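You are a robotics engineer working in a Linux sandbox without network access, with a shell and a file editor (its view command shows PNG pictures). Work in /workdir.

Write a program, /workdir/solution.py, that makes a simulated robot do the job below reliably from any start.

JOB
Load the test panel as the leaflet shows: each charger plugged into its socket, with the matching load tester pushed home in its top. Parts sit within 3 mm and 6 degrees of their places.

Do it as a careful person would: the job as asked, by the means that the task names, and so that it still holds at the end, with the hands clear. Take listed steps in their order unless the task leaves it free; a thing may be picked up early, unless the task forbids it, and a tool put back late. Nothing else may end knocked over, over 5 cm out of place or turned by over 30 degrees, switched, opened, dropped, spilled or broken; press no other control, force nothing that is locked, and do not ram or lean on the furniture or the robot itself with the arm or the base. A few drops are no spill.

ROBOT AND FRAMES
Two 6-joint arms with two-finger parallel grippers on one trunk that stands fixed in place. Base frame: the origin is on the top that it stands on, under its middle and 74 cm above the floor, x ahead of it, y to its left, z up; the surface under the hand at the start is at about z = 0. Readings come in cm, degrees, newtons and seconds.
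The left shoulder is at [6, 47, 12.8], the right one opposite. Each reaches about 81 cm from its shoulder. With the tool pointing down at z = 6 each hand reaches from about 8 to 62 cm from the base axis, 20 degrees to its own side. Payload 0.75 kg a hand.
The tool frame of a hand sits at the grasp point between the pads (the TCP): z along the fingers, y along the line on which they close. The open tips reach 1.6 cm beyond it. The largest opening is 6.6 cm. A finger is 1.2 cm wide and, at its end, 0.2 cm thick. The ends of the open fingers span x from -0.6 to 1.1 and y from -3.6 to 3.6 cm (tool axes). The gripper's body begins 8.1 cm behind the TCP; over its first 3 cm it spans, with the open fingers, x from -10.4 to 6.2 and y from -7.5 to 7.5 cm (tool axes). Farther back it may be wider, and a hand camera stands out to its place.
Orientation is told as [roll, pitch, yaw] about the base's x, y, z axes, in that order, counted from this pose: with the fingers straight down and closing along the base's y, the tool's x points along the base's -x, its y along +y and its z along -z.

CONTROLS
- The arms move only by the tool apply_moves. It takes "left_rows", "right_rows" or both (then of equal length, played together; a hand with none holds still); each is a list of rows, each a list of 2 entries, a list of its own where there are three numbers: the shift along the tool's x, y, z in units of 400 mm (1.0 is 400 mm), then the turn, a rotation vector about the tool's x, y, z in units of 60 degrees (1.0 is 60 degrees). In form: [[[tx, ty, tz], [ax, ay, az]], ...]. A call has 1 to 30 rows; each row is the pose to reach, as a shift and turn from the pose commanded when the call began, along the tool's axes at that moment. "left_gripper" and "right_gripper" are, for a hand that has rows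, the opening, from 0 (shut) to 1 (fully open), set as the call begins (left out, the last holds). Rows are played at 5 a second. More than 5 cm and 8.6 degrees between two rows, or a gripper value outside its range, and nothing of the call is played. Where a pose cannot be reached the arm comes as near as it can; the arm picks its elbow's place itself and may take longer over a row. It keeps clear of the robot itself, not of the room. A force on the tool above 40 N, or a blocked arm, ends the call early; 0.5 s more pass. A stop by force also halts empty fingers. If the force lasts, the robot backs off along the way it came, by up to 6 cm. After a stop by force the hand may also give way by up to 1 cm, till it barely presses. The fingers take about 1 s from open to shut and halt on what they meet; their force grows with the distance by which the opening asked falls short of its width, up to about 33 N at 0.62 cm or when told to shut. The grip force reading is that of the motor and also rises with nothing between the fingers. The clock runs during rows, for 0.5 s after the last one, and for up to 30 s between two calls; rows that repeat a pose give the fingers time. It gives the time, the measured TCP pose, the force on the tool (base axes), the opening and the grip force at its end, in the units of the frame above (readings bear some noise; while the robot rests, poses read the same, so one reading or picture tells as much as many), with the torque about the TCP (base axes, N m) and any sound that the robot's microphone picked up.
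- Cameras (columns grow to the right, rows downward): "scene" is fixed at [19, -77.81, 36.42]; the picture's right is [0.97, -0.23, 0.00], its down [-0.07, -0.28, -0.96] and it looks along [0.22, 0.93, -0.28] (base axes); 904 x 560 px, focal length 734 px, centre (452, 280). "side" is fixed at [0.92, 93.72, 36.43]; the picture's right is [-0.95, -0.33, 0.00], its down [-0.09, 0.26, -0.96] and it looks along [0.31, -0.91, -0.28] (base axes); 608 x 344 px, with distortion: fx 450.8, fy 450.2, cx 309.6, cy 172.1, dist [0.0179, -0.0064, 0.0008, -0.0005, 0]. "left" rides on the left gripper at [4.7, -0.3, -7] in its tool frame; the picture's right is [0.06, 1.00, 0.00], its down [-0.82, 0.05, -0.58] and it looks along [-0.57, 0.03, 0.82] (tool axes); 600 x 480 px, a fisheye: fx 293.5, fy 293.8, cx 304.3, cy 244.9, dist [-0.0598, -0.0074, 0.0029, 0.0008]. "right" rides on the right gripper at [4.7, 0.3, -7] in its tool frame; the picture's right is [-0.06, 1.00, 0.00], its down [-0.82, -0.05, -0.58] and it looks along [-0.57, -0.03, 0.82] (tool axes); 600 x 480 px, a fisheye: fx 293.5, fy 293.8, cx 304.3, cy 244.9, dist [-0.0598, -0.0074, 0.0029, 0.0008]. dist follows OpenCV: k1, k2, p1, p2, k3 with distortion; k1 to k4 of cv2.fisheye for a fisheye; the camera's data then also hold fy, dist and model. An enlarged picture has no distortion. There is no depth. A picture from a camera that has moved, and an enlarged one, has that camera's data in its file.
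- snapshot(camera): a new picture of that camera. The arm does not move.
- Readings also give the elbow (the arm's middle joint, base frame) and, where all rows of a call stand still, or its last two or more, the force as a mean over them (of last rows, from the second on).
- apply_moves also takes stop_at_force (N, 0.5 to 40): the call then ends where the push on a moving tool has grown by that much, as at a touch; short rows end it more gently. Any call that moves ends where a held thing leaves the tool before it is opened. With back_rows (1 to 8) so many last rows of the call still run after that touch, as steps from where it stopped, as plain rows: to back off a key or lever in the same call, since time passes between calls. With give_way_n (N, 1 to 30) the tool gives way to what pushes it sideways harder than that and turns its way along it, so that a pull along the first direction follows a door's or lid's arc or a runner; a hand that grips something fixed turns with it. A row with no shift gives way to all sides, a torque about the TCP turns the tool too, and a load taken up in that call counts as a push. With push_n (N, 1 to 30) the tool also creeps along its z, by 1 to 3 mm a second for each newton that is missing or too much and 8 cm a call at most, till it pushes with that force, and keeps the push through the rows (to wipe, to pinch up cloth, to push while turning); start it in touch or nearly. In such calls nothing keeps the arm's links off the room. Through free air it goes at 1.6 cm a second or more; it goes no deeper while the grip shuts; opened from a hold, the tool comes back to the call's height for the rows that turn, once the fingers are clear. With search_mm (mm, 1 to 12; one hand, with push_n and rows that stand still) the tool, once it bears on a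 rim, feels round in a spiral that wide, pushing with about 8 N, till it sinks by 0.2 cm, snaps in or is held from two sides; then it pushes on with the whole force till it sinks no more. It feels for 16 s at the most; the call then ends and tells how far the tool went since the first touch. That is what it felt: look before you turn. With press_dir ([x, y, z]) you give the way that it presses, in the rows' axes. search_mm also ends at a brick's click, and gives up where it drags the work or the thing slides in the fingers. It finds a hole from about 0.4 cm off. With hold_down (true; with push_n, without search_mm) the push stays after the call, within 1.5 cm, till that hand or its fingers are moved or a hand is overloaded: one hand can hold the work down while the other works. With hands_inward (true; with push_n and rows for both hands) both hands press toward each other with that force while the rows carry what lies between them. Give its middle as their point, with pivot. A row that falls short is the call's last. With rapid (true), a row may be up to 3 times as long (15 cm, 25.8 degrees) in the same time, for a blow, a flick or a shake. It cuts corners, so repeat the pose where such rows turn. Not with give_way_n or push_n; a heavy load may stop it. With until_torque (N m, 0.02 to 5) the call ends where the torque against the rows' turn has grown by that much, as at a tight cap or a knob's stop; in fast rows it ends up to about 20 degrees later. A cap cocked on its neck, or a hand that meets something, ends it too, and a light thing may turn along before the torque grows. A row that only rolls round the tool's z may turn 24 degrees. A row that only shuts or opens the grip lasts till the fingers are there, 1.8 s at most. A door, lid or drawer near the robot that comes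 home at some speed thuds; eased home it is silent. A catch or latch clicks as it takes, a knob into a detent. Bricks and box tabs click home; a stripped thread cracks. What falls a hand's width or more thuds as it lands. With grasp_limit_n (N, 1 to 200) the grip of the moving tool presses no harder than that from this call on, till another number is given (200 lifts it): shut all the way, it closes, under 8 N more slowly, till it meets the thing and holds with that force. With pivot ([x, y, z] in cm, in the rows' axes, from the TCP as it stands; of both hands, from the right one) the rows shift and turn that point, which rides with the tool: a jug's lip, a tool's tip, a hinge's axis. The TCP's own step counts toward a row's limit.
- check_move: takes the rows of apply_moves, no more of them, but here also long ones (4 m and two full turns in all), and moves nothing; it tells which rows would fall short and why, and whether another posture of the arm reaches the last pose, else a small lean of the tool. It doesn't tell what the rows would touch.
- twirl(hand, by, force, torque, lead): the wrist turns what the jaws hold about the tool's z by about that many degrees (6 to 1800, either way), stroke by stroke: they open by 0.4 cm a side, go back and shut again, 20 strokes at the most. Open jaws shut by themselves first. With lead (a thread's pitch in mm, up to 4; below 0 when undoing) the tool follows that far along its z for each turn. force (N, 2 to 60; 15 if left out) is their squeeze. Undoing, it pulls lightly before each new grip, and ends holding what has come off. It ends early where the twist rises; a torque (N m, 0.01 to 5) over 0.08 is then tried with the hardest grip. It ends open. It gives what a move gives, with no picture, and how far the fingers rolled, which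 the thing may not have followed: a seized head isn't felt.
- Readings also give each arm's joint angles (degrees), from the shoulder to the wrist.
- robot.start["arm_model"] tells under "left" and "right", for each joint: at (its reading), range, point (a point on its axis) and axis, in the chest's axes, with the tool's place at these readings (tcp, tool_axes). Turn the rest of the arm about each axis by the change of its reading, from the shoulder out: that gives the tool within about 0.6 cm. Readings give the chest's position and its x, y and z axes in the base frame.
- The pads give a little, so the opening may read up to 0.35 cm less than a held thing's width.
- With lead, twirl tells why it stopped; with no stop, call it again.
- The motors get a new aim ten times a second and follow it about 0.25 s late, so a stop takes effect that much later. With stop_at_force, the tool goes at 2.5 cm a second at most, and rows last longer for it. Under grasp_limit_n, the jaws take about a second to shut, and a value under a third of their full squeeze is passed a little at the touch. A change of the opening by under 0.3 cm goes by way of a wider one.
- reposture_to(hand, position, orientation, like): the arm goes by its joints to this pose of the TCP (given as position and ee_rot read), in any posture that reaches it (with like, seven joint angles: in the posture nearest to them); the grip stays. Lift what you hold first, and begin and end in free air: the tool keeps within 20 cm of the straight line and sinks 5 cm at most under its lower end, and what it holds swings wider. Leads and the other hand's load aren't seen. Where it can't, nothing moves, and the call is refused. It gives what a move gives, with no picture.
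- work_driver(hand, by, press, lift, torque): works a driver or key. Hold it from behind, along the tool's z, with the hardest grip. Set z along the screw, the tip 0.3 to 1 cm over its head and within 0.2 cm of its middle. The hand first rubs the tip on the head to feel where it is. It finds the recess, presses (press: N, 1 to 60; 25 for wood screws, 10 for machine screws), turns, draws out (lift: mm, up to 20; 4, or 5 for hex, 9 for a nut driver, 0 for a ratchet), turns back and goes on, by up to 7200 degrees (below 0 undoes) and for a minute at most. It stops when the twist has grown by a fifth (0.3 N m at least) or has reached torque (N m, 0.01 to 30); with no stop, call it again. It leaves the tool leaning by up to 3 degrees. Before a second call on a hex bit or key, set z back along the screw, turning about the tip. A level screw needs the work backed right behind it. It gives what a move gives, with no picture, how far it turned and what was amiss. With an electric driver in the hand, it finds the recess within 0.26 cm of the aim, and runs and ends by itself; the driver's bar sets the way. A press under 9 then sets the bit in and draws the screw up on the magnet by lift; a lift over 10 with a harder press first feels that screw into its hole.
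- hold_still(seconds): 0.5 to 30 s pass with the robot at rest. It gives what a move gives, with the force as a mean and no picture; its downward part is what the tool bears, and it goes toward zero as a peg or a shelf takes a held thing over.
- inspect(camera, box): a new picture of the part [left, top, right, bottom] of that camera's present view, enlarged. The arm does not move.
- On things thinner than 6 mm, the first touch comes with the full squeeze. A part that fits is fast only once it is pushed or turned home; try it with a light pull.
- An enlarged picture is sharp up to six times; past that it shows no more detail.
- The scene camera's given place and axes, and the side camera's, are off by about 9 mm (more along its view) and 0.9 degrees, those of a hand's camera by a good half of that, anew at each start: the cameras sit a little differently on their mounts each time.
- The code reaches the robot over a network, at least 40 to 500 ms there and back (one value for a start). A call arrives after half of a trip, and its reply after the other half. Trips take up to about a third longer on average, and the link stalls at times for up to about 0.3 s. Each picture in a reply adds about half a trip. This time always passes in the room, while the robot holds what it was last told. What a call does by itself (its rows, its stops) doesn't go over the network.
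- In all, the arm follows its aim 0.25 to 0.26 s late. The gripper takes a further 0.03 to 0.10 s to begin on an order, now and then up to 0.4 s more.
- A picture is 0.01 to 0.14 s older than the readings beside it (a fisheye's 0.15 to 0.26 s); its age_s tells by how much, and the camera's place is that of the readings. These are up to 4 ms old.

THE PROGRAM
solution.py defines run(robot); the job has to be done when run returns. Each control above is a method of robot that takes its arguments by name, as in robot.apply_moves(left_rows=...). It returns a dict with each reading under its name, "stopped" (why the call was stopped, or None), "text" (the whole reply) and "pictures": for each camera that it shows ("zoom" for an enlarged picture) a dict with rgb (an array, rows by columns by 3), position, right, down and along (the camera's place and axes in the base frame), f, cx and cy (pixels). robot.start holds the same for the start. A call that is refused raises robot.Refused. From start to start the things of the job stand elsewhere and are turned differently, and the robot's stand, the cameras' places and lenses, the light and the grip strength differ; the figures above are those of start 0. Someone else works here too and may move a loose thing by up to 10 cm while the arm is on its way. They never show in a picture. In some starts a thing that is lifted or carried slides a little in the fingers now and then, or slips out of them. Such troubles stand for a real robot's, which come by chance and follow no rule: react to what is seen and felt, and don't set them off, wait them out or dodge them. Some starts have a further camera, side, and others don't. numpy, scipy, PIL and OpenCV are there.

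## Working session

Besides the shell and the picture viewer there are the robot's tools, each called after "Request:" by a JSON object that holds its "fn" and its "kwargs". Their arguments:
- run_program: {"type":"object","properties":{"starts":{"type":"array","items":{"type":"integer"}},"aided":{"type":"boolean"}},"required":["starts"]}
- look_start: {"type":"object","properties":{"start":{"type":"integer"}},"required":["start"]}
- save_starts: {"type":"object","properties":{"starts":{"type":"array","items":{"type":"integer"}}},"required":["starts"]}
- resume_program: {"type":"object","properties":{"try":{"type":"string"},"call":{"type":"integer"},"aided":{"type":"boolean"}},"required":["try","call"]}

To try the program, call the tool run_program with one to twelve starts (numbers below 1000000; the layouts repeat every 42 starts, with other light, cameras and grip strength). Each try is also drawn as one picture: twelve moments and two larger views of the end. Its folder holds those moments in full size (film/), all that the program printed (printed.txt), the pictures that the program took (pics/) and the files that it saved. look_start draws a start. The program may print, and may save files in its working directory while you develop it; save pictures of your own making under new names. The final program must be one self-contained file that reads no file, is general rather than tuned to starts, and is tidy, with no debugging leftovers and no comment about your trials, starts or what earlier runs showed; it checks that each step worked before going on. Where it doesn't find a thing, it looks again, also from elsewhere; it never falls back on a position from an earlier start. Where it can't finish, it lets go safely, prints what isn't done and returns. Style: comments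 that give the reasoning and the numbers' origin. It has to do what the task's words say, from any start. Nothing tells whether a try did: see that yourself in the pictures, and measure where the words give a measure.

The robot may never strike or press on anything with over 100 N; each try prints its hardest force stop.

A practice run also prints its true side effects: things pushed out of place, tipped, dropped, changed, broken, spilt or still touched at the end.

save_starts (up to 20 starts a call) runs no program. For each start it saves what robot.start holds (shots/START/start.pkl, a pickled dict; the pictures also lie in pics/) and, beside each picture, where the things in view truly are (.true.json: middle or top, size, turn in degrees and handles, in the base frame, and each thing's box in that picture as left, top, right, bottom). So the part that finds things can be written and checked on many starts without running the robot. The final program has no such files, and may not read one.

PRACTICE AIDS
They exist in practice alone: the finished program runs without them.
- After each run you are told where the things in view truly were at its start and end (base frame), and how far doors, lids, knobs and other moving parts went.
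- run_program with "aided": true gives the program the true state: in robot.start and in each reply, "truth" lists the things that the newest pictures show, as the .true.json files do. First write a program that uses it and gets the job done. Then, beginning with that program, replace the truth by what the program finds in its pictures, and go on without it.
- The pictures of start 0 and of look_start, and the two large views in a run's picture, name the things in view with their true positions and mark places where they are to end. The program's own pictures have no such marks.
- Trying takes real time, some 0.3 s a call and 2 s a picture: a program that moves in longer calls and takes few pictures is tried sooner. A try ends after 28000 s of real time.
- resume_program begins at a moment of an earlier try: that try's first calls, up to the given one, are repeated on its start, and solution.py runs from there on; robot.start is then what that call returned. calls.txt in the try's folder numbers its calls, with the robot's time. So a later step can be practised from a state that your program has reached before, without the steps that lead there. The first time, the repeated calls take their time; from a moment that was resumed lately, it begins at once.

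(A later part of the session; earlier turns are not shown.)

Request:
{"fn": "run_program", "kwargs": {"starts": [330,315,337,361]}}

```text
start 330: the program ran to its end; ended at 1135 s after 561 calls; force stops 0; side effects: none; picture: runs/043_start330/film.png
truly, at the start (base frame, cm): white fast charger middle [41.7, 30.5, 1.4], turned 11.0 degrees; yellow load tester middle [25.6, -35.8, 3.8], turned -90.0 degrees; black fast charger middle [33.5, 12.1, 1.4], turned 26.0 degrees; red load tester middle [25.6, -25.2, 3.8], turned -90.0 degrees; green fast charger middle [9.2, 17.4, 1.4], turned 164.0 degrees; blue load tester middle [25.6, -30.5, 3.8], turned -90.0 degrees; green fast charger middle [33.2, -3.0, 1.4], turned -144.0 degrees; blue load tester middle [18.4, -30.5, 3.8], turned -90.0 degrees; white fast charger middle [8.5, 28.5, 1.4], turned 20.0 degrees; yellow load tester middle [18.4, -35.8, 3.8], turned -90.0 degrees; black fast charger middle [4.3, 12.0, 1.4], turned 8.0 degrees; red load tester middle [18.4, -25.2, 3.8], turned -90.0 degrees; leaflet middle [49.6, -1.0, 13.3], turned -93.0 degrees
truly, at the end (base frame, cm): white fast charger middle [13.5, -4.0, 6.6], turned -90.0 degrees; yellow load tester middle [22.5, 4.1, 12.2], turned 90.0 degrees; black fast charger middle [22.5, -4.0, 6.6], turned 90.0 degrees; red load tester middle [13.5, -11.9, 12.2], turned 90.0 degrees; green fast charger middle [22.5, -12.0, 6.6], turned -90.0 degrees; blue load tester middle [22.5, -11.9, 12.2], turned -90.0 degrees; green fast charger middle [13.5, 4.0, 6.6], turned -90.0 degrees; blue load tester middle [13.5, 4.1, 12.2], turned -90.0 degrees; white fast charger middle [22.5, 4.0, 6.6], turned 90.0 degrees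; yellow load tester middle [13.5, -3.9, 12.2], turned 90.0 degrees; black fast charger middle [13.5, -12.0, 6.6], turned 90.0 degrees; red load tester middle [22.5, -3.9, 12.2], turned -90.0 degrees
Setback: the black charger is no longer where it was
Setback: the black charger is not where it was
Setback: the right arm was stopped: stopped in row 6 (right hand): the held thing left the tool; the commanded pose is now the measured one
The panel is loaded.

start 315: the program ran to its end; ended at 1004 s after 441 calls; force stops 0; side effects: none; picture: runs/043_start315/film.png
truly, at the start (base frame, cm): white fast charger middle [49.9, 35.0, 1.4], turned 139.0 degrees; yellow load tester middle [35.6, -30.8, 3.8], turned -90.0 degrees; black fast charger middle [12.6, 33.9, 1.4], turned 64.0 degrees; red load tester middle [35.6, -20.2, 3.8], turned -90.0 degrees; green fast charger middle [32.8, 45.2, 1.4], turned -144.0 degrees; blue load tester middle [35.6, -25.5, 3.8], turned -90.0 degrees; green fast charger middle [32.3, 16.4, 4.2], turned 148.0 degrees; blue load tester middle [28.4, -25.5, 3.8], turned -90.0 degrees; white fast charger middle [49.6, 19.8, 1.4], turned -129.0 degrees; yellow load tester middle [28.4, -30.8, 3.8], turned -90.0 degrees; black fast charger middle [45.6, 27.1, 1.4], turned -142.0 degrees; red load tester middle [28.4, -20.2, 3.8], turned -90.0 degrees; leaflet middle [57.8, -8.8, 13.3], turned -82.0 degrees
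truly, at the end (base frame, cm): white fast charger middle [32.5, 9.0, 6.6], turned 90.0 degrees; yellow load tester middle [23.5, 1.0, 12.2], turned 90.0 degrees; black fast charger middle [23.5, -7.0, 6.6], turned -90.0 degrees; red load tester middle [32.5, 1.0, 12.2], turned -90.0 degrees; green fast charger middle [23.5, 9.0, 6.6], turned 90.0 degrees; blue load tester middle [32.5, -7.0, 12.2], turned -90.0 degrees; green fast charger middle [32.5, -7.0, 6.6], turned 90.0 degrees; blue load tester middle [23.5, 8.9, 12.2], turned -89.0 degrees; white fast charger middle [23.5, 1.0, 6.6], turned 90.0 degrees; yellow load tester middle [32.5, 9.2, 12.2], turned 90.0 degrees; black fast charger middle [32.5, 1.0, 6.6], turned 90.0 degrees; red load tester middle [23.5, -7.0, 12.2], turned 90.0 degrees
Setback: the green charger is not home yet
The panel is loaded.

start 337: the program ran to its end; ended at 745 s after 414 calls; force stops 0; side effects: none; picture: runs/043_start337/film.png
truly, at the start (base frame, cm): white fast charger middle [21.3, 12.4, 1.4], turned 95.0 degrees; yellow load tester middle [40.6, -35.8, 3.8], turned -90.0 degrees; black fast charger middle [47.9, 23.8, 1.4], turned 153.0 degrees; red load tester middle [40.6, -25.2, 3.8], turned -90.0 degrees; green fast charger middle [14.0, 20.4, 1.4], turned 74.0 degrees; blue load tester middle [40.6, -30.5, 3.8], turned -90.0 degrees; green fast charger middle [48.5, -7.0, 1.4], turned -91.0 degrees; blue load tester middle [33.4, -30.5, 3.8], turned -90.0 degrees; white fast charger middle [37.2, 11.7, 3.0], turned 0.0 degrees; yellow load tester middle [33.4, -35.8, 3.8], turned -90.0 degrees; black fast charger middle [54.2, 33.7, 1.4], turned 61.0 degrees; red load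 tester middle [33.4, -25.2, 3.8], turned -90.0 degrees; leaflet middle [65.2, -0.1, 13.3], turned -93.0 degrees
truly, at the end (base frame, cm): white fast charger middle [28.5, -4.0, 6.6], turned -90.0 degrees; yellow load tester middle [37.5, 3.8, 12.2], turned 90.0 degrees; black fast charger middle [37.5, -4.0, 6.6], turned 90.0 degrees; red load tester middle [37.5, -3.9, 12.2], turned 90.0 degrees; green fast charger middle [28.5, 4.0, 6.6], turned 90.0 degrees; blue load tester middle [37.5, -12.0, 12.2], turned 90.0 degrees; green fast charger middle [37.5, -12.0, 6.6], turned 90.0 degrees; blue load tester middle [28.5, 4.1, 12.2], turned 90.0 degrees; white fast charger middle [37.5, 4.0, 6.6], turned 90.0 degrees; yellow load tester middle [28.5, -4.0, 12.2], turned 90.0 degrees; black fast charger middle [28.5, -12.0, 6.6], turned 90.0 degrees; red load tester middle [28.6, -11.9, 12.2], turned 90.0 degrees
The panel is loaded.

start 361: the program ran to its end; ended at 934 s after 458 calls; force stops 0; side effects: none; picture: runs/043_start361/film.png
truly, at the start (base frame, cm): white fast charger middle [19.0, 34.7, 1.4], turned 174.0 degrees; yellow load tester middle [35.6, -30.8, 3.8], turned -90.0 degrees; black fast charger middle [42.9, 26.4, 1.4], turned 72.0 degrees; red load tester middle [35.6, -20.2, 3.8], turned -90.0 degrees; green fast charger middle [16.7, 20.6, 1.4], turned -56.0 degrees; blue load tester middle [35.6, -25.5, 3.8], turned -90.0 degrees; green fast charger middle [42.1, 9.2, 1.4], turned -62.0 degrees; blue load tester middle [28.4, -25.5, 3.8], turned -90.0 degrees; white fast charger middle [39.8, 14.8, 1.4], turned 26.0 degrees; yellow load tester middle [28.4, -30.8, 3.8], turned -90.0 degrees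; black fast charger middle [41.7, 43.0, 1.4], turned 64.0 degrees; red load tester middle [28.4, -20.2, 3.8], turned -90.0 degrees; leaflet middle [59.2, 2.6, 13.3], turned -89.0 degrees
truly, at the end (base frame, cm): white fast charger middle [23.5, 1.0, 6.6], turned 90.0 degrees; yellow load tester middle [32.5, 9.0, 12.2], turned -90.0 degrees; black fast charger middle [23.5, -7.0, 6.6], turned -90.0 degrees; red load tester middle [23.5, -6.9, 12.2], turned 90.0 degrees; green fast charger middle [32.5, -7.0, 6.6], turned 90.0 degrees; blue load tester middle [32.5, -6.9, 12.2], turned -90.0 degrees; green fast charger middle [23.5, 9.0, 6.6], turned 90.0 degrees; blue load tester middle [23.5, 9.1, 12.2], turned -90.0 degrees; white fast charger middle [32.5, 9.0, 6.6], turned 90.0 degrees; yellow load tester middle [23.5, 1.0, 12.2], turned 90.0 degrees; black fast charger middle [32.5, 1.0, 6.6], turned 90.0 degrees; red load tester middle [32.5, 1.1, 12.2], turned 90.0 degrees
The panel is loaded.
```

```bash
cd /workdir; cat dev/build.py; cat dev/brief.sh; ls src dev; wc -l src/*; python3 dev/build.py dev; wc -l solution.py
```

```text
import glob,sys
s=''.join(open(f).read() for f in sorted(glob.glob('/workdir/src/*.py')))
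if 'dev' in sys.argv: s+=open('/workdir/dev/trace.py').read()
compile(s,'solution.py','exec'); open('/workdir/solution.py','w').write(s); print(s.count('\n'),'lines')
# only the lines where something happened, each cut short
python3 /workdir/dev/sum.py $1 | sed -E 's/ \| miss [0-9./]*//g; s/ \| close! [a-z]+ +[0-9.]+ [0-9.]+ m0\.[0-3][0-9] l[-0-9.]+//g; s/ \| [0-9]+ side [0-9./]+ 0\.[0-3][0-9]? [0-4]\.[0-9]//g; s/ \| glance 0\.[345][0-9]( \||$)/\1/g; s/ \| 4:no [-0-9.]+ [0-9]+s \| plain:S [-0-9.]+ [0-9]+s/ | 2nd/; s/Setback: (the )?/!/g; s/ \| [0-9]+ heard thud[a-z, ]*//; s/ \| [0-9]+ !dropped//; s/ \| [0-9]+ stop: stopped in row [0-9]+ \([a-z ]+\): / | /g; s/; the commanded pose[^|]*//g' | grep -vE '^[0-9]+ ... . . (rest|seat) [^|]*(\| 4:S [^|]*)?$|^[0-9]+ parts True|^$' | cut -c1-${2:-330} | uniq | head -${3:-70}
dev:
__pycache__
at.py
base.py
blind.py
brief.sh
build.py
cache.py
cam.py
drop.py
dump.py
e_centre.py
e_guard.py
e_press.py
e_press2.py
e_press3.py
exp.py
harness.py
kin.py
ld.py
load.py
loads.py
mkcache.py
mkexp.py
mkres.py
mont.py
plot.py
sub.py
sum.py
t1.py
t10.py
t11.py
t12.py
t13.py
t14.py
t15.py
t16.py
t17.py
t18.py
t19.py
t2.py
t20.py
t21.py
t22.py
t23.py
t24.py
t25.py
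t26.py
t27.py
t28.py
t29.py
t3.py
t30.py
t31.py
t32.py
t33.py
t34.py
t35.py
t36.py
t37.py
t38.py
t39.py
t4.py
t40.py
t41.py
t42.py
t5.py
t50.py
t51.py
t52.py
t53.py
t54.py
t55.py
t56.py
t57.py
t58.py
t6.py
t60.py
t61.py
t62.py
t63.py
t64.py
t7.py
t8.py
t9.py
trace.py
u1.py
u2.py
u3.py
u4.py
u5.py
u6.py
u7.py
u8.py
v1.py
v2.py
v3.py
z.sh

src:
00_head.py
10_geometry.py
20_pictures.py
30_models.py
40_arms.py
50_motion.py
60_finding.py
70_looking.py
80_planning.py
85_handling.py
90_job.py
     8 src/00_head.py
   159 src/10_geometry.py
   235 src/20_pictures.py
   225 src/30_models.py
   137 src/40_arms.py
   378 src/50_motion.py
   262 src/60_finding.py
   199 src/70_looking.py
   271 src/80_planning.py
   227 src/85_handling.py
   178 src/90_job.py
  2279 total
2355 lines
2355 solution.py
```

Request:
{"fn": "run_program", "kwargs": {"starts": [303,286], "aided": true}}

```text
start 303: the program ran to its end; ended at 947 s after 434 calls; force stops 0; side effects: none; picture: runs/044_start303/film.png
truly, at the start (base frame, cm): white fast charger middle [9.8, 12.8, 1.4], turned -96.0 degrees; yellow load tester middle [25.6, -35.8, 3.8], turned -90.0 degrees; black fast charger middle [35.2, 17.0, 1.4], turned -10.0 degrees; red load tester middle [25.6, -25.2, 3.8], turned -90.0 degrees; green fast charger middle [33.6, 25.9, 1.4], turned -89.0 degrees; blue load tester middle [25.6, -30.5, 3.8], turned -90.0 degrees; green fast charger middle [34.1, -1.0, 1.4], turned -68.0 degrees; blue load tester middle [18.4, -30.5, 3.8], turned -90.0 degrees; white fast charger middle [30.5, 39.7, 1.4], turned 175.0 degrees; yellow load tester middle [18.4, -35.8, 3.8], turned -90.0 degrees; black fast charger middle [12.9, 33.5, 2.2], turned -80.0 degrees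; red load tester middle [18.4, -25.2, 3.8], turned -90.0 degrees; leaflet middle [50.5, -6.9, 13.3], turned -92.0 degrees
truly, at the end (base frame, cm): white fast charger middle [13.5, -4.0, 6.6], turned -90.0 degrees; yellow load tester middle [22.5, 4.2, 12.2], turned 89.0 degrees; black fast charger middle [22.5, -4.0, 6.6], turned 90.0 degrees; red load tester middle [13.5, -12.0, 12.2], turned 89.0 degrees; green fast charger middle [13.5, 4.0, 6.6], turned -90.0 degrees; blue load tester middle [22.5, -11.9, 12.2], turned -90.0 degrees; green fast charger middle [22.5, -12.0, 6.6], turned 90.0 degrees; blue load tester middle [13.5, 4.0, 12.2], turned 90.0 degrees; white fast charger middle [22.5, 4.0, 6.6], turned -90.0 degrees; yellow load tester middle [13.5, -4.0, 12.2], turned 90.0 degrees; black fast charger middle [13.5, -12.0, 6.6], turned 90.0 degrees; red load tester middle [22.5, -3.9, 12.2], turned -90.0 degrees

start 286: the program ran to its end; ended at 940 s after 491 calls; force stops 0; side effects: none; picture: runs/044_start286/film.png
truly, at the start (base frame, cm): white fast charger middle [32.2, 42.1, 1.4], turned 87.0 degrees; yellow load tester middle [35.6, -35.8, 3.8], turned -90.0 degrees; black fast charger middle [51.8, 23.9, 1.4], turned -167.0 degrees; red load tester middle [35.6, -25.2, 3.8], turned -90.0 degrees; green fast charger middle [13.1, 13.0, 1.4], turned 155.0 degrees; blue load tester middle [35.6, -30.5, 3.8], turned -90.0 degrees; green fast charger middle [16.0, 33.4, 1.4], turned -64.0 degrees; blue load tester middle [28.4, -30.5, 3.8], turned -90.0 degrees; white fast charger middle [42.2, 5.7, 1.4], turned 118.0 degrees; yellow load tester middle [28.4, -35.8, 3.8], turned -90.0 degrees; black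 fast charger middle [42.8, 16.2, 1.4], turned 2.0 degrees; red load tester middle [28.4, -25.2, 3.8], turned -90.0 degrees; leaflet middle [59.9, -8.1, 13.3], turned -96.0 degrees
truly, at the end (base frame, cm): white fast charger middle [32.5, 4.0, 6.6], turned 90.0 degrees; yellow load tester middle [23.5, -4.0, 12.2], turned 90.0 degrees; black fast charger middle [32.5, -4.0, 6.6], turned 90.0 degrees; red load tester middle [32.5, -3.9, 12.2], turned -90.0 degrees; green fast charger middle [23.5, 4.0, 6.6], turned 90.0 degrees; blue load tester middle [32.5, -12.0, 12.2], turned -91.0 degrees; green fast charger middle [32.5, -12.0, 6.6], turned 90.0 degrees; blue load tester middle [23.6, 4.1, 12.2], turned -90.0 degrees; white fast charger middle [23.5, -4.0, 6.6], turned 90.0 degrees; yellow load tester middle [32.5, 4.1, 12.2], turned 90.0 degrees; black fast charger middle [23.5, -12.0, 6.6], turned 90.0 degrees; red load tester middle [23.6, -11.9, 12.2], turned 90.0 degrees
```

```bash
cd /workdir; python3 dev/build.py; cmp solution.py bak/08/clean_solution.py; cat src/50_motion.py
```

```text
2279 lines


# ---------------------------------------------------------------- moving among things

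class Setback(Exception):
    """A step did not go as planned; the robot takes a new look and tries again."""


class Part:
    """A charger or a tester, where it was last seen, and the socket at which it is seated, if any."""

    def __init__(self, model, frame):
        self.model, self.frame, self.socket = model, frame, None
        self.snapped, self.pushes, self.failures = False, 0, 0
        self.rests = []  # the poses in which it has been laid down

    def __str__(self):
        return f"{self.model.colour} {self.model.kind}"

    @property
    def place(self):
        return self.frame[:3, 3]

    def solids(self):
        return [piece.at(self.frame) for piece in self.model.pieces]


class Bench:
    """What is known to stand on the bench."""

    # Until the things are found, all room counts as taken up to the leaflet's height, and from a little
    # beyond where the hands start.
    UNSEEN = 27.0

    def __init__(self, calibration, shoulders):
        self.calibration, self.floor = calibration, self.UNSEEN
        self.furniture, self.leaflet, self.parts = {"wall": box((58, -150, 0), (150, 150, 150))}, None, []
        # The trunk's foot with its post, which leans back, and each arm's plate, turret, shoulder and rear box.
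        self.robot = [column((0, 0), 5.6, 6), column((0, 0), 4, 14), bar(12 * Z, 62 * Z - 27 * X, 3)]
        for x, y, _ in shoulders:
            self.robot += [column((x, y), 10, 1.2), column((x, y), 6.6, 8), column((x, y), 5, 16),
                           box((x - 21, y - 7, 0), (x, y + 7, 6.5))]

    def panel_solid(self):
        return box(np.r_[-PANEL_HALF, -PANEL_HEIGHT], np.r_[PANEL_HALF, 0]).at(self.calibration.panel())

    def props(self, without=()):
        """What a part can rest on besides the bench itself, the panel first."""
        return ([self.panel_solid(), self.furniture["tray"], self.furniture["rack"]]
                + [part.solids()[0] for part in self.parts if part not in without])

    def solids(self, without=()):
        solids = self.robot + list(self.furniture.values())
        if self.calibration.knows_panel:
            solids.append(self.panel_solid())
        return solids + [solid for part in self.parts if part not in without for solid in part.solids()]


class Arm:
    """One arm. Its callers speak of true poses; it turns them into rows and works off the sag."""

    # About how far, in cm, a degree of each joint carries the hand.
    SWEEP = np.array([0.8, 0.8, 0.7, 0.35, 0.35, 0.22])
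    # The fingers are known and placed better than the rest, so they may come this much closer to things.
    FINGER_ALLOWANCE = 0.6
    # The arm trails its aim by a quarter of a second and cuts corners, hence this berth on longer ways.
    BERTH = 2.5
    # On its way the TCP keeps this high, so that it and its load pass over loose things wherever they lie.
    CRUISE = 12.0
    # Friction holds a joint till its aim has passed it by this much. These are the least values that the
    # readings show; the shoulder has more for each cm of reach, and sags by as much again.
    STICK, STICK_PER_CM = np.array([0.05, 0.45, 0.4, 0.05, 0.2, 0.1]), np.array([0, 0.011, 0, 0, 0, 0])
    # As check_move tells, the robot stops its hand 6.4 to 8 cm short of a box round the arm's foot.
    GUARD, GUARDED = 6.4, box((-4.8, -3, 0), (3.8, 3, 5.4))

    def __init__(self, robot, hand, bench, senses):
        self.robot, self.hand, self.bench, self.senses = robot, hand, bench, senses
        self.calibration = bench.calibration
        self.motors, self.chain = Chain(robot.start, hand), Chain(robot.start, hand, bench.calibration)
        self.side = np.sign(self.chain.shoulder[1])
        self.foot = self.GUARDED.at(shift(*self.chain.shoulder[:2], 0))
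        self.wariness = 1.8  # the room it likes to keep from that guard; more once the guard has stopped it
        self.reset_aim()
        self.nominal_eye = inverse(self.aim) @ Picture(robot.start["pictures"][hand]).frame
        self.part, self.hold = None, None  # what it holds, and that thing's pose in the tool's frame
        self.other, self.heard = None, ""
        self.gain = np.ones(3)  # takes out its camera's brightness and colour cast

    # -- what it reads

    def reading(self, name):
        return self.senses[f"{self.hand}_{name}"]

    def read_pose(self):
        angles = Rotation.from_euler("xyz", self.reading("ee_rot"), degrees=True)
        return pose(angles.as_matrix() @ HAND_DOWN, self.reading("position"))

    @property
    def gap(self):
        return self.reading("finger_gap")

    @property
    def eye(self):
        return self.nominal_eye @ self.calibration.mount(self.hand)

    def true_joints(self, read_pose):
        return self.motors.solve(read_pose) + self.calibration.offsets(self.hand)

    @property
    def joints(self):
        return self.true_joints(self.read_pose())

    @property
    def tool(self):
        return self.chain.forward(self.joints)

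    @property
    def load(self):
        return self.tool @ self.hold

    @property
    def snapped(self):
        """Whether a part was heard to snap home, and not to pop out again, since the fingers last shut."""
        return self.heard.rfind("snap") > self.heard.rfind("pop")

    @property
    def lag(self):
        """By how much each joint's aim lies beyond where sag and friction have left it."""
        return self.motors.solve(self.aim) - self.joints

    def reset_aim(self):
        self.aim = self.read_pose()  # the pose last commanded, in the readings' frame
        self.ways, self.lead = np.zeros(6), np.zeros(6)  # how each joint last turned, and its aim's lead for that

    # -- where it can go

    def reserve(self, joints):
        """How far the true joint angles keep from their limits."""
        read = joints - self.calibration.offsets(self.hand)
        return np.minimum(read - JOINT_LOW, JOINT_HIGH - read).min(-1)

    def solids(self):
        elbow, wrist, tool = self.chain.links(self.joints)
        return gripper_solids(tool, self.gap) + [bar(self.chain.shoulder, elbow, 3.5), bar(elbow, wrist, 3.2)]

    def foot_room(self, joints, gap):
        """For a stack of postures, how far the hand keeps from the robot's own guard, which goes by the readings."""
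        tools = self.motors.forward(joints - self.calibration.offsets(self.hand))
        points = apply(tools, np.concatenate([finger_points(gap), HAND_POINTS]))
        return least_clearance(points, [self.foot], self.GUARD + 6) - self.GUARD

    def room(self, joints, solids, gap, load=None, limit=5.0):
        """For a stack of postures, how far the arm and its load keep from the solids, the bench and itself."""
        elbow, wrist, tools = self.chain.links(joints)
        tips = apply(tools, finger_points(gap) if load is None else np.concatenate([finger_points(gap), load]))
        hand = apply(tools, HAND_POINTS)
        forearm = elbow[:, None] + np.linspace(0, 1, 11)[:, None] * (wrist - elbow)[:, None]
        upper, reach = unit(elbow - self.chain.shoulder)[:, None], hand - self.chain.shoulder
        least = norm(reach - upper * np.clip(dot(reach, upper), 0, 30)[..., None]).min(1) - 4.5
        for points, girth in ((tips, -self.FINGER_ALLOWANCE), (hand, 0), (forearm, 4)):
            gaps = np.minimum(least_clearance(points, solids, limit + girth), points[..., 2].min(1) - self.bench.floor)
            least = np.minimum(least, gaps - girth)
        least = np.minimum(least, self.foot_room(joints, gap))
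        # A small thing's corner could slip between the hand's points, so corners are tried the other way round.
        spikes = np.concatenate([solid.points for solid in solids])
        spikes = spikes[norm(spikes[:, None] - tools[::3, :3, 3]).min(1) < 30]
        if len(spikes):
            least = np.minimum(least, least_clearance(apply(inverse(tools), spikes), HAND_SOLIDS, limit))
        return least

    def raised(self, joints, rise, back=0.0):
        """The posture with the hand drawn back along its fingers and lifted, and pulled in if it must be."""
        tool = moved(self.chain.forward(joints) @ shift(0, 0, -back), rise * Z)
        wrist = apply(tool, -WRIST * Z) - self.chain.shoulder
        allowed = np.sqrt(max(58.0 ** 2 - wrist[2] ** 2, 1))
        tool = moved(tool, -unit(wrist * (1, 1, 0)) * max(norm(wrist[:2]) - allowed, 0))
        offsets = self.calibration.offsets(self.hand)
        return np.clip(self.chain.solve(tool), JOINT_LOW + offsets, JOINT_HIGH + offsets)

    def route(self, goal):
        """A clear way to the goal's joint angles, as closely spaced postures with the room round each.

        It is the shortest way through a few lifted and a few scattered postures; legs are tested only
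        when a way needs them. Near its ends it may be as tight as the ends themselves are.
        """
        solids = self.bench.solids(without=[self.part]) + self.other.solids()
        load = None if self.part is None else apply(self.hold, self.part.model.points)
        ends = np.array([self.joints, goal])
        end_room, end_places = self.room(ends, solids, self.gap, load), self.chain.forward(ends)[:, :3, 3]
        nodes = list(ends) + [self.raised(end, *lift) for end in ends
                              for lift in ((3, 0), (7, 0), (13, 0), (22, 0), (1, 6), (9, 9))]
        dice = np.random.default_rng(0)
        nodes += [self.raised(ends[0] + dice.random(6) * (goal - ends[0]) + dice.normal(0, 12, 6), dice.uniform(8, 30))
                  for _ in range(30)]
        nodes = np.array(nodes)
        lengths = norm((nodes[:, None] - nodes) * self.SWEEP) + 2
        legs = {}
        for _ in range(150):
            total, before = dijkstra(lengths, indices=0, return_predecessors=True)
            if np.isinf(total[1]):
                break
            way = [1]
            while way[0] != 0:
                way.insert(0, before[way[0]])
            for a, b in zip(way, way[1:]):
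                if (a, b) not in legs:
                    postures = np.linspace(nodes[a], nodes[b], int(lengths[a, b] / 1.5) + 2)
                    room = self.room(postures, solids, self.gap, load)
                    places = self.chain.forward(postures)[:, None, :3, 3]
                    away = norm(places - end_places)
                    needed = np.minimum((end_room - 0.25 + 0.3 * np.maximum(away - 6, 0)).min(1), self.BERTH)
                    height = np.minimum((end_places[:, 2] - 0.5 + 0.4 * np.maximum(away - 4, 0)).min(1), self.CRUISE)
                    if np.any(room < needed) or np.any(places[:, 0, 2] < height):
                        lengths[a, b] = np.inf
                        break
                    legs[a, b] = postures, room
            else:
                return [np.concatenate(pieces) for pieces in zip(*(legs[pair] for pair in zip(way, way[1:])))]
        raise Setback(f"the {self.hand} arm finds no clear way")

    # -- moving

    def play(self, aims, **options):
        """Send commanded poses as rows. Returns why the robot stopped early, if it did."""
        for first in range(0, len(aims), 30):
            batch = aims[first:first + 30]
            twists = [to_twist(inverse(self.aim) @ aim) for aim in batch]
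            rows = [[(twist[:3] / 40).tolist(), (twist[3:] / 60).tolist()] for twist in twists]
            reply = self.robot.apply_moves(**{f"{self.hand}_rows": rows}, **options)
            self.senses.update(reply)
            self.heard += str(reply.get("heard", ""))
            self.aim = batch[-1]
            short = reply.get(f"{self.hand} hand out of reach, approached as far as the arm can")
            self.wariness = min(self.wariness + 0.7 * ("robot's body" in str(short)), 4.0)
            if reply["stopped"] or short or "push_n" in options:
                self.reset_aim()  # the robot has chosen a new aim near where it is
                return reply["stopped"] or short
        return None

    def follow(self, postures, pace, rest=0):
        """Go through closely spaced postures at a pace in cm a row.

        Each joint's aim leads it by what its friction takes, on top of whatever other lag is seen now.
        Rows are at most 4.5 cm and 7.5 degrees apart, a little inside what the robot takes.
        """
        ways = [self.ways]
        for step in np.diff(postures, axis=0):
            ways.append(np.where(np.abs(step) > 0.035, np.sign(step), ways[-1]))
        load = np.outer(norm((self.chain.links(postures)[1] - self.chain.shoulder)[:, :2]), self.STICK_PER_CM)
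        leads = ways * (self.STICK + load) - load
        leads[0] = self.lead
        path = postures + self.lag - self.lead + leads
        self.ways, self.lead = ways[-1], leads[-1]
        aims = self.motors.forward(path)
        distance, angle = apart(aims[1:], aims[:-1])
        pace = np.broadcast_to(pace, len(aims))[1:]
        clock = np.r_[0, np.cumsum(np.maximum(distance / pace, angle / np.minimum(7.5, 3.5 * pace)) + 1e-6)]
        ticks = np.linspace(0, clock[-1], int(clock[-1]) + 2)[1:]
        aims = list(self.motors.forward(np.column_stack([np.interp(ticks, clock, joint) for joint in path.T])))
        stopped = self.play(aims + aims[-1:] * rest)
        if stopped:
            raise Setback(f"the {self.hand} arm was stopped: {stopped}")

    def slide(self, target, tolerance=np.inf, pace=0.8):
        """Move the TCP in a straight line, and on while friction leaves it short. Returns by how much it misses."""
        for _ in range(3):
            self.follow(self.chain.solve(between(self.tool, target, np.linspace(0, 1, 8))), pace)
            miss = apart(self.tool, target)[0]
            if miss < tolerance:
                break
        return miss

    def travel(self, goal, rest=0):
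        """Go to a posture on a clear way, slowly where it is tight."""
        postures, room = self.route(goal)
        pace = np.clip(0.8 * ndimage.minimum_filter1d(room, 5), 0.8, 4.0 if self.part is None else 3.0)
        self.follow(postures, pace, rest)

    def park(self):
        """Wait high up by the own shoulder, out of the other arm's way."""
        goal = self.chain.solve(pose(HAND_DOWN, (27, 50 * self.side, 34)))
        if norm((goal - self.joints) * self.SWEEP) > 8:
            self.travel(goal)

    def grip(self, gap):
        self.play([self.aim] * 2, **{f"{self.hand}_gripper": min(float(gap) / OPEN, 1.0)})

    def wait(self, seconds):
        self.senses.update(self.robot.hold_still(seconds=seconds))

    # -- looking

    def vantage(self, target, direction, distance, roll=None, without=()):
        """A clear posture that sees the target from about that direction and distance, and how far off it is.

        The target is kept in the picture's upper half, where the fingers do not reach.
        """
        ahead = axes_from(direction, (0.1, 1, 0.05))
        directions = np.array([ahead @ turn(around * Z) @ turn(off * X) @ Z for off in (0, 10, 20, 32, 45)
                               for around in range(0, 360 if off else 1, 45)])
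        hiders = self.bench.solids(without) + (self.other.solids() if self.other.part else [])
        eyes = [(target + way * distance * factor, angle_between(way, direction) / 12 + 4 * abs(factor - 1))
                for way in directions for factor in (0.85, 1, 1.25, 1.6)]
        eyes = [(eye, miss) for eye, miss in eyes if not any(solid.hides(eye, target, -0.1) for solid in hiders)]
        if not eyes:
            return None, np.inf
        places, misses = map(np.array, zip(*eyes))
        rolls, lifts = np.meshgrid(np.arange(-165, 181, 30.0), (8.0, 22.0, 34.0))
        rolls, lifts = rolls.ravel(), lifts.ravel()
        cameras = pose(axes_from(target - places, (1, 0.01, -0.3)), places)[:, None] @ spin(Z, rolls) @ spin(X, -lifts)
        postures = self.chain.solve(cameras.reshape(-1, 4, 4) @ inverse(self.eye))
        misses = (misses[:, None] + np.abs(lifts - 22) / 20).ravel()
        costs = misses + norm((postures - self.joints) * self.SWEEP) / 60
        if roll is not None:
            costs += np.abs(postures[:, 5] - roll) / 40
        solids = self.bench.solids() + self.other.solids()
        order = np.argsort(costs)
        order = order[(self.reserve(postures) > 3)[order] & (self.chain.forward(postures)[order, 2, 3] > self.CRUISE)]
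        for first in range(0, min(len(order), 900), 60):
            batch = order[first:first + 60]
            clear = batch[self.room(postures[batch], solids, self.gap, limit=3.5) > 3]
            if len(clear):
                return postures[clear[0]], misses[clear[0]]
        return None, np.inf

    def look(self, at=None, width=None):
        """A picture from this hand: the whole view, or so many cm of it round a point."""
        if at is None:
            data = self.robot.snapshot(camera=self.hand)["pictures"][self.hand]
        else:
            view = Picture(self.robot.start["pictures"][self.hand], self.tool @ self.eye)
            half = np.clip(view.focal[0] * np.arctan(width / 2 / norm(at - view.eye)), 45, 200)
            middle = np.clip(view.project(at), half + 2, view.size - half - 2)
            data = self.robot.inspect(camera=self.hand, box=[int(v) for v in np.r_[middle - half, middle + half]])
            data = data["pictures"]["zoom"]
        return self.picture(data)

    def picture(self, data):
        picture = Picture(data)
        picture.read_tool = picture.frame @ inverse(self.nominal_eye)
        picture.arm, picture.gap, picture.others = self, self.gap, self.other.solids() + self.solids()[-2:]
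        picture.load = [] if self.part is None else [piece.at(self.hold) for piece in self.part.model.pieces]
        self.place(picture)
        return picture

    def place(self, picture):
        """Give a picture the camera pose and the colours that the calibration now implies."""
        picture.rgb = (picture.raw * self.gain).astype(np.float32)
        picture.tool = self.chain.forward(self.true_joints(picture.read_tool))
        picture.frame = picture.tool @ self.eye
        picture.blockers = finger_solids(picture.tool, picture.gap) + picture.others
        picture.blockers += [piece.at(picture.tool) for piece in picture.load]

    def find_mount(self, picture):
        """Calibrate the camera on its mount by where it sees its own fingers."""
        tool, camera = picture.tool, picture.frame
        picture.blockers = []
        found = max((fit([picture], FingersModel(picture.gap), tool @ shift(dx, dy, 0), camera,
                         [1, 1, 1, 2, 2, 2], [0.6, 0.3, 0.15, 0.08], prior=tool)
                     for dx in (-0.8, 0, 0.8) for dy in (-0.6, 0, 0.6)), key=lambda result: result.support)
        seen = inverse(found.frame) @ camera
        if found.support > 0.5:
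            self.calibration.add(lambda: to_twist(inverse(self.eye) @ seen),
                                 found.covariance + np.diag([0.03 ** 2] * 3 + [0.1 ** 2] * 3))
        self.place(picture)
        return found.support > 0.5

    def learn(self, picture, panel_fit, pivot):
        """Calibrate by a picture in which the panel was fitted about the given pivot."""
        seen, pivot = (inverse(picture.frame) @ frame for frame in (panel_fit.frame, pivot))
        read = self.motors.solve(picture.read_tool)

        def miss():
            camera = self.chain.forward(read + self.calibration.offsets(self.hand)) @ self.eye
            return to_twist(inverse(pivot) @ inverse(camera) @ self.calibration.panel() @ inverse(seen) @ pivot)
        # What the model leaves unexplained is about 0.07 cm and 0.15 degrees.
        noise = 2 * panel_fit.covariance + np.diag([0.08 ** 2] * 3 + [0.17 ** 2] * 3)
        return self.calibration.add(miss, noise)
```

```bash
cd /workdir; cat src/85_handling.py src/90_job.py
```

```text
# ---------------------------------------------------------------- handling parts

def started(model, frame, seat):
    """Whether a part stands with its stem some way into its hole."""
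    offset = frame[:3, 3] - seat[:3, 3]
    return norm(offset[:2]) < 0.8 and offset[2] < model.stem - 0.4 and misfit(frame, seat)[1] < 15


def levelled(frame):
    """A part that seems to rest within 5 degrees of square, about what a fit can be off, does so exactly."""
    up = max([*frame[:3, :3].T, *-frame[:3, :3].T], key=lambda axis: axis[2])
    tilt = angle_between(up, Z)
    return frame if tilt > 5 else pose(turn(unit(np.cross(up, Z)) * tilt) @ frame[:3, :3], frame[:3, 3])


class LoadView:
    """A hand's own picture of the part that it holds. Between flat pads that can only slide and turn in their plane."""

    SMALL_SLIPS = np.array([*spin(Y, np.arange(-30, 31, 10)), *pose(place=[0.6 * X, -0.6 * X, 0.7 * Z, 1.4 * Z])])
    ALL_SLIPS = np.array([shift(0.8 * x, 0, 0.8 * z) @ spin(Y, 20 * turns)
                          for x, z, turns in itertools.product(range(-4, 5), range(-4, 5), range(-5, 6))])
    SLIDING, TURNING = [0.3, 0.1, 0.3, 0.5, 0.5, 0.5], [0.6, 0.1, 0.6, 1, 10, 1]  # how free a fit is

    def __init__(self, arm):
        self.own = arm.look(arm.load[:3, 3], 10)
        self.own.blockers = finger_solids(self.own.tool, self.own.gap)
        self.model, self.pads, self.expected = arm.part.model, self.own.tool @ shift(*PAD), self.own.tool @ arm.hold
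        self.usual_count = fit([self.own], self.model, self.expected, self.pads, self.SLIDING, [0.5]).count

    def refit(self, frame, spread, side=None, reaches=(0.5, 0.3, 0.18, 0.1)):
        found = fit([side or self.own], self.model, frame, self.pads, spread, reaches)
        if side is None:  # an outline that is largely out of sight fits too easily
            found.support *= min(found.count / (0.8 * self.usual_count + 1), 1)
        return found

    def slipped(self, slips):
        """The poses after those of the slips that leave the part within reach of the fingertips."""
        frames = self.pads @ slips @ inverse(self.pads) @ self.expected
        return list(frames[self.model.body.clearance((inverse(frames) @ self.pads)[:, :3, 3]) < 1.8])

    def likely_poses(self):
        rough = [self.refit(frame, self.TURNING, reaches=[0.6]) for frame in self.slipped(self.ALL_SLIPS)]
        return [found.frame for found in sorted(rough, key=lambda found: -found.support)[:25]]

    def likelihood(self, found):
        """A part that has both slid and turned is less likely than one that has done either."""
        twist = to_twist(inverse(self.pads) @ found.frame @ inverse(self.expected) @ self.pads)
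        return found.support - 0.1 * min(norm(twist[:3]) / 0.45, abs(twist[4]) / 4, 1.5)

    def best(self, guesses):
        return max((self.refit(frame, self.TURNING) for frame in guesses), key=self.likelihood)

    def best_with(self, side, guesses):
        """The fit in a picture from the side and its refit in the own one that are best together."""
        fits = [self.refit(frame, self.TURNING, side) for frame in guesses]
        return max(((found, self.refit(found.frame, self.SLIDING)) for found in fits),
                   key=lambda pair: self.likelihood(pair[0]) + pair[1].support)


class Handler:
    """Picks parts up, lays them down and pushes them home."""

    # Chargers snap home at 20 to 27 N and testers below 15 N; the robot pushes with 30 N at most.
    FORCES = {"charger": (26, 30), "tester": (16, 24)}

    def __init__(self, scout, planner):
        self.scout, self.planner, self.bench = scout, planner, scout.bench

    def widest(self, arm, tool, part, opening):
        """The fingers open up to 1 cm wider than they must, where that brings them no nearer to anything."""
        openings = np.minimum(opening + np.array([0, 0.5, 1]), OPEN)
        posture, solids = arm.chain.solve(tool[None]), self.bench.solids([part])
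        rooms = [arm.room(posture, solids, gap, limit=1.5)[0] for gap in openings]
        return max(gap for gap, room in zip(openings, rooms) if room > min(rooms[0], 1.5) - 0.05)

    def withdraw(self, arm, opening):
        arm.part = None
        arm.grip(opening)
        arm.slide(backed_off(arm.tool), 1.2)

    def pick(self, part, carry):
        """Grip a part where it lies."""
        arm, tool = carry.arm, carry.tool(0)
        opening = self.widest(arm, tool, part, carry.opening)
        arm.other.park()
        arm.grip(opening)
        arm.travel(arm.chain.solve(backed_off(tool)), rest=3)
        # Someone may have moved it meanwhile; this last look also takes out what the calibration misses here.
        frame = self.scout.glance(arm, part)
        if frame is None:
            raise Setback(f"the {part} is no longer where it was")
        tool, part.frame = frame @ inverse(part.frame) @ tool, frame
        try:
            # Each of the shrinking steps works off what the last one left.
            for distance in (3.5, 2, 0.8, 0):
                if arm.slide(backed_off(tool, distance), 0.4) > 0.8:
                    raise Setback(f"the fingers met something on their way to the {part}")
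            place = (inverse(arm.tool) @ tool @ inverse(carry.grasp))[:3, 3]
            arm.grip(0)
            if not -0.45 < arm.gap - carry.width < 0.3:  # the pads give by up to 0.35 cm
                raise Setback(f"the fingers did not close on the {part} as planned")
        except Setback:
            self.withdraw(arm, opening)
            raise
        # Closing has centred the part between the pads and turned it square.
        arm.part, arm.hold, arm.heard = part, pose(carry.grasp[:3, :3].T, place * (1, 0, 1)), ""

    def see_load(self, arm):
        """Measure how the part sits in the fingers. Tells whether it was made out.

        The hand's own camera measures a slide well, but a turn only to about 5 degrees. So at any sign of a
        slip the other hand looks from the side. That gives the turn to 1 degree, while the place, which is up
        to 0.4 cm off from arm to arm, is taken from the own picture.
        """
        view = LoadView(arm)
        guesses = view.slipped(view.SMALL_SLIPS)
        best, rival = view.refit(view.expected, view.SLIDING), view.best(guesses)
        if best.support < max(0.5, rival.support - 0.05) or apart(best.frame, view.expected)[0] > 0.45:
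            guesses += view.likely_poses()
            rival = view.best(guesses)
            if rival.support > best.support + 0.15:
                best = rival
            for picture in self.scout.see_from_the_side(arm):
                side, own = view.best_with(picture, guesses + [rival.frame])
                if side.support + own.support > best.support + 0.4:
                    best = own if own.support > 0.4 else side
        if best.support > 0.4:
            arm.hold = inverse(view.own.tool) @ best.frame
        return best.support > 0.4

    def bring(self, arm, frame, rises):
        """Bring the held part over a pose and lower it to each of the heights in turn.

        Tells whether it did; a part that cannot be made out stays at the first height.
        """
        for _ in range(3):
            planned = self.planner.aim(arm, frame)
            arm.travel(arm.chain.solve(moved(planned, rises[0] * Z)), rest=3)
            if not self.see_load(arm):
                return False
            self.scout.sight_panel(arm.look())
            tool = self.planner.aim(arm, frame)
            distance, angle = apart(tool, planned)
            if distance < 1 and angle < 8:
                for rise in rises[1:-1]:
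                    arm.slide(moved(tool, rise * Z), 0.3)
                arm.slide(moved(tool, rises[-1] * Z))  # this one may end in touch
                return True
        raise Setback(f"the {arm.part} keeps sliding in the fingers")

    def lift(self, arm):
        arm.slide(moved(arm.tool, LIFT * Z), 1.0)
        if arm.gap < 0.7:
            raise Setback(f"the {arm.part} slipped out")

    def release(self, arm):
        arm.part.frame = arm.load
        self.withdraw(arm, self.widest(arm, arm.tool, arm.part, arm.gap + 1.3))

    def let_go(self, arm):
        """Lower what the hand holds, if anything, straight down till it bears on something, and release it."""
        if arm.part is not None:
            for _ in range(4):
                height = arm.tool[2, 3]
                self.push(arm, 6, rows=20)  # a light push, but clear of the force reading's noise
                if height - arm.tool[2, 3] < 4:  # through free air such a push goes 6 cm or more
                    break
            self.release(arm)

    def lay_down(self, arm, frame):
        if self.bring(arm, frame, (4, 1.6, 0.5, -0.1)):
            self.release(arm)
        else:
            self.let_go(arm)

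    def push(self, arm, force, rows=10, **options):
        """Push straight down for so many rows, or as long as a search takes, and ease off again."""
        down = (-arm.aim[2, :3]).tolist()
        if not arm.play([arm.aim] * rows, push_n=force, press_dir=down, **options):
            arm.play([arm.aim] * 6, push_n=1, press_dir=down)

    def insert(self, arm, seat):
        """Push the held part into its seat and let go."""
        part = arm.part
        first, last = self.FORCES[part.model.kind]
        for search in (4, 6, 8):
            if not started(part.model, arm.load, seat):
                self.lift(arm)
                if not self.bring(arm, seat, part.model.stem + np.array([2.5, 1.4, 0.7, 0.22])):
                    break
                self.push(arm, first, search_mm=search)
                # Without a snap, the hand may have sunk only because the part slid in it.
                if not arm.snapped and not self.see_load(arm):
                    break
            if arm.snapped or started(part.model, arm.load, seat):
                if not arm.snapped:  # the soft arm also pushes sideways, which binds the stem unless it gives way
                    self.push(arm, last, give_way_n=2)
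                self.release(arm)
                return
        raise Setback(f"the {part} does not find its hole")

    def press_home(self, part):
        """Right a charger that is wedged in its socket, as with a thumb: on its high side, then on the other.

        Returns the arm that did it.
        """
        level = min(self.bench.calibration.panel() @ HALF_TURNS, key=lambda frame: apart(frame, part.frame)[1])
        top, high_side = pose(level[:3, :3], apply(part.frame, part.model.half[2] * Z)), np.sign(part.frame[2, 1])
        # The shut fingertips bear between the port and the top's rounded edge.
        tools = [top @ shift(0, side * 1.35, 0) @ HALF_TURNS @ pose(HAND_DOWN) @ shift(*-FINGERTIP)
                 for side in (high_side, -high_side)]
        arm, way = max(itertools.product(self.scout.arms, (0, 1)),
                       key=lambda pair: pair[0].reserve(pair[0].chain.solve(tools[0][pair[1]])))
        arm.other.park()
        arm.grip(0)
        arm.heard = ""
        for tool in (tools[0][way], tools[1][way]):
            if not arm.snapped:
                arm.travel(arm.chain.solve(moved(tool, 2.5 * Z)))
                for rise in (1.2, 0.4):
                    arm.slide(moved(tool, rise * Z), 0.3)
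                self.push(arm, self.FORCES["charger"][1])
                arm.slide(moved(tool, LIFT * Z), 1.0)
        arm.grip(OPEN)
        return arm


# ---------------------------------------------------------------- the job

# The leaflet's four steps, by socket index. Within a step the order is free: chargers end with the
# socket that both arms reach best, as it serves as a rest till then; testers start far from the rack,
# so that the slanted hand never has to pass over one.
STEPS = (("charger", (2, 1, 0)), ("charger", (5, 4, 3)), ("tester", (0, 1, 2)), ("tester", (3, 4, 5)))


class Job:
    PATIENCE = 25  # setbacks before it gives up

    def __init__(self, robot):
        self.troubles = Setback, robot.Refused, ValueError  # the last is how numpy fails on a useless picture
        senses = dict(robot.start)
        self.bench = Bench(Calibration(), [Chain(robot.start, hand).shoulder for hand in HANDS])
        self.arms = [Arm(robot, hand, self.bench, senses) for hand in HANDS]
        self.arms[0].other, self.arms[1].other = self.arms[::-1]
        self.scout, self.planner = Scout(self.arms, self.bench), Planner(self.arms, self.bench)
        self.handler = Handler(self.scout, self.planner)
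        self.layout, self.up_to_date, self.seat_in_work, self.setbacks = None, False, None, 0
        self.slants = itertools.cycle((0, 1, -1, 2))

    def seat(self, kind, socket):
        return self.bench.calibration.panel() @ shift(*SOCKETS[socket] + SEAT_HEIGHT[kind] * Z)

    def open_steps(self):
        """The steps that are not done, each with its sockets that are not."""
        done = {(part.model.kind, part.socket) for part in self.bench.parts}
        steps = [(kind, [socket for socket in sockets if (kind, socket) not in done]) for kind, sockets in STEPS]
        return [(kind, sockets) for kind, sockets in steps if sockets]

    def survey(self):
        """Look over the whole bench, each time from other sides, and once more if something is unclear."""
        if self.layout is not None:
            self.scout.pictures.clear()  # things may have moved since
        for last in (False, True):
            self.scout.sweep(next(self.slants), thorough=last)
            if self.scout.find_furniture() or self.layout is not None or last:
                self.bench.floor = 0
                self.layout = self.layout or self.scout.read_leaflet()
                wanted = [self.layout[socket][kind] for kind, sockets in self.open_steps() for socket in sockets]
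                if self.scout.find_parts(wanted):
                    break
        self.up_to_date = True

    def choose(self, kind, sockets):
        """The next socket and the part for it. One that lies on the panel is in the way, so it goes first."""
        panel = self.bench.panel_solid()
        options = [(socket, part) for socket in sockets for part in self.bench.parts
                   if part.socket is None and part.model is self.layout[socket][kind]]

        def rank(option):
            socket, part = option
            on_panel = panel.clearance(part.place * (1, 1, 0) + Z) < 0
            return not on_panel, part.failures // 2, sockets.index(socket)
        if not options:
            self.up_to_date, self.setbacks = False, self.setbacks + 4  # it has looked twice already
            raise Setback(f"a {kind} is missing")
        options = [option for option in options if rank(option) == min(map(rank, options))]
        return min(options, key=lambda option: self.planner.direct(option[1], self.seat(kind, option[0])).cost)

    def advance(self, part, socket):
        """Carry a part to its seat, or to a rest from which it can get there."""
        seat = self.seat_in_work = self.seat(part.model.kind, socket)
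        found = self.scout.look_closely(part)
        if found.merit < 0.42:
            self.up_to_date = False
            raise Setback(f"the {part} is not where it was")
        part.frame = found.frame
        # A charger that has only stuck is pressed home; if that fails twice, it gets a new grip.
        if part.model.kind == "charger" and started(part.model, part.frame, seat) and part.pushes % 3:
            arm = self.handler.press_home(part)
        else:
            part.frame = levelled(part.frame)
            carry, to_seat = self.planner.plan(part, seat)
            if carry is None:
                part.failures += 1
                raise Setback(f"no hand can get at the {part}")
            arm = carry.arm
            try:
                self.handler.pick(part, carry)
                if not to_seat:
                    self.handler.lift(arm)
                    self.handler.lay_down(arm, carry.goal)
                    part.rests.append(carry.goal)
                    self.setbacks += len(part.rests) > 2  # two rests are enough to turn it any way
                    return
                self.handler.insert(arm, seat)
            except Setback:
                self.planner.failed.append((arm, carry.tool(0)))
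                raise
        part.snapped, part.pushes = arm.snapped, part.pushes + 1
        if not (part.snapped or part.pushes > 1) or not self.is_home(part, seat, arm):
            raise Setback(f"the {part} is not home yet")
        part.socket = socket

    def is_home(self, part, seat, arm):
        """Whether the pictures show the part in its seat. They can be 3 mm off, on top of the job's 3 mm.

        A snap tells its height. But one can be missed, so a part also counts that looks low enough after
        further pushes: the more of them, the more of those 3 mm it may use.
        """
        def near(frame):
            distance, angle = misfit(frame, seat)
            height = frame[2, 3] - seat[2, 3]
            return distance < 0.6 and angle < 7 and (part.snapped or height < min(0.1 * (part.pushes - 2), 0.3))
        part.frame = min(seat @ HALF_TURNS, key=lambda frame: apart(frame, part.frame)[1])
        frame = self.scout.glance(arm, part) if part.snapped and arm else None
        if frame is None or not near(frame):
            found = self.scout.look_closely(part)
            if found.merit < 0.42 or not near(found.frame):
                part.frame = found.frame
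                return False
        return True

    def confirm(self):
        """A last look at the loaded panel. A tester that is home tells that its charger is, too."""
        middle = apply(self.bench.calibration.panel(), SEAT_HEIGHT["tester"] * Z)
        arm = self.scout.go_to_see(middle, direction(180, 60), 30)
        for part in self.bench.parts:
            if part.model.kind == "tester" and not self.is_home(part, self.seat("tester", part.socket), arm):
                part.socket = None
                raise Setback(f"the {part} is no longer home")

    def free_hand(self, arm):
        """After a setback, lay down what the hand still holds."""
        if arm.part is None:
            return
        arm.wait(1.0)  # time for the fingers to shut if the part has left them
        if arm.tool[2, 3] < 22:
            arm.slide(arm.chain.forward(arm.raised(arm.joints, LIFT)))
        if arm.gap < 0.7:  # about half of a tester's thickness
            self.bench.parts.remove(arm.part)
            arm.part, self.up_to_date = None, False
        else:
            self.handler.see_load(arm)
            self.handler.lay_down(arm, self.planner.way_out(arm, self.seat_in_work))

    def work(self):
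        while self.setbacks < self.PATIENCE:
            part = None
            try:
                for arm in self.arms:
                    self.free_hand(arm)
                if not self.scout.calibrated:
                    self.scout.calibrate()
                if not self.up_to_date:
                    self.survey()
                if not self.open_steps():
                    self.confirm()
                    return
                socket, part = self.choose(*self.open_steps()[0])
                self.advance(part, socket)
            except self.troubles as trouble:
                print(f"Setback: {trouble}")
                self.setbacks += 1
                if part is not None:
                    part.failures += 1

    def finish(self):
        """Leave the hands empty and clear, and say what is left undone."""
        for step, arm in itertools.product((self.free_hand, self.handler.let_go, Arm.park), self.arms):
            try:
                step(arm)
            except self.troubles as trouble:
                print(f"Setback while clearing the {arm.hand} hand: {trouble}")
        for kind, sockets in self.open_steps():
            print(f"Not done: the {kind} at socket {', '.join(str(socket + 1) for socket in sorted(sockets))}")
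        if not self.open_steps():
            print("The panel is loaded.")


def run(robot):
    job = Job(robot)
    job.work()
    job.finish()
```

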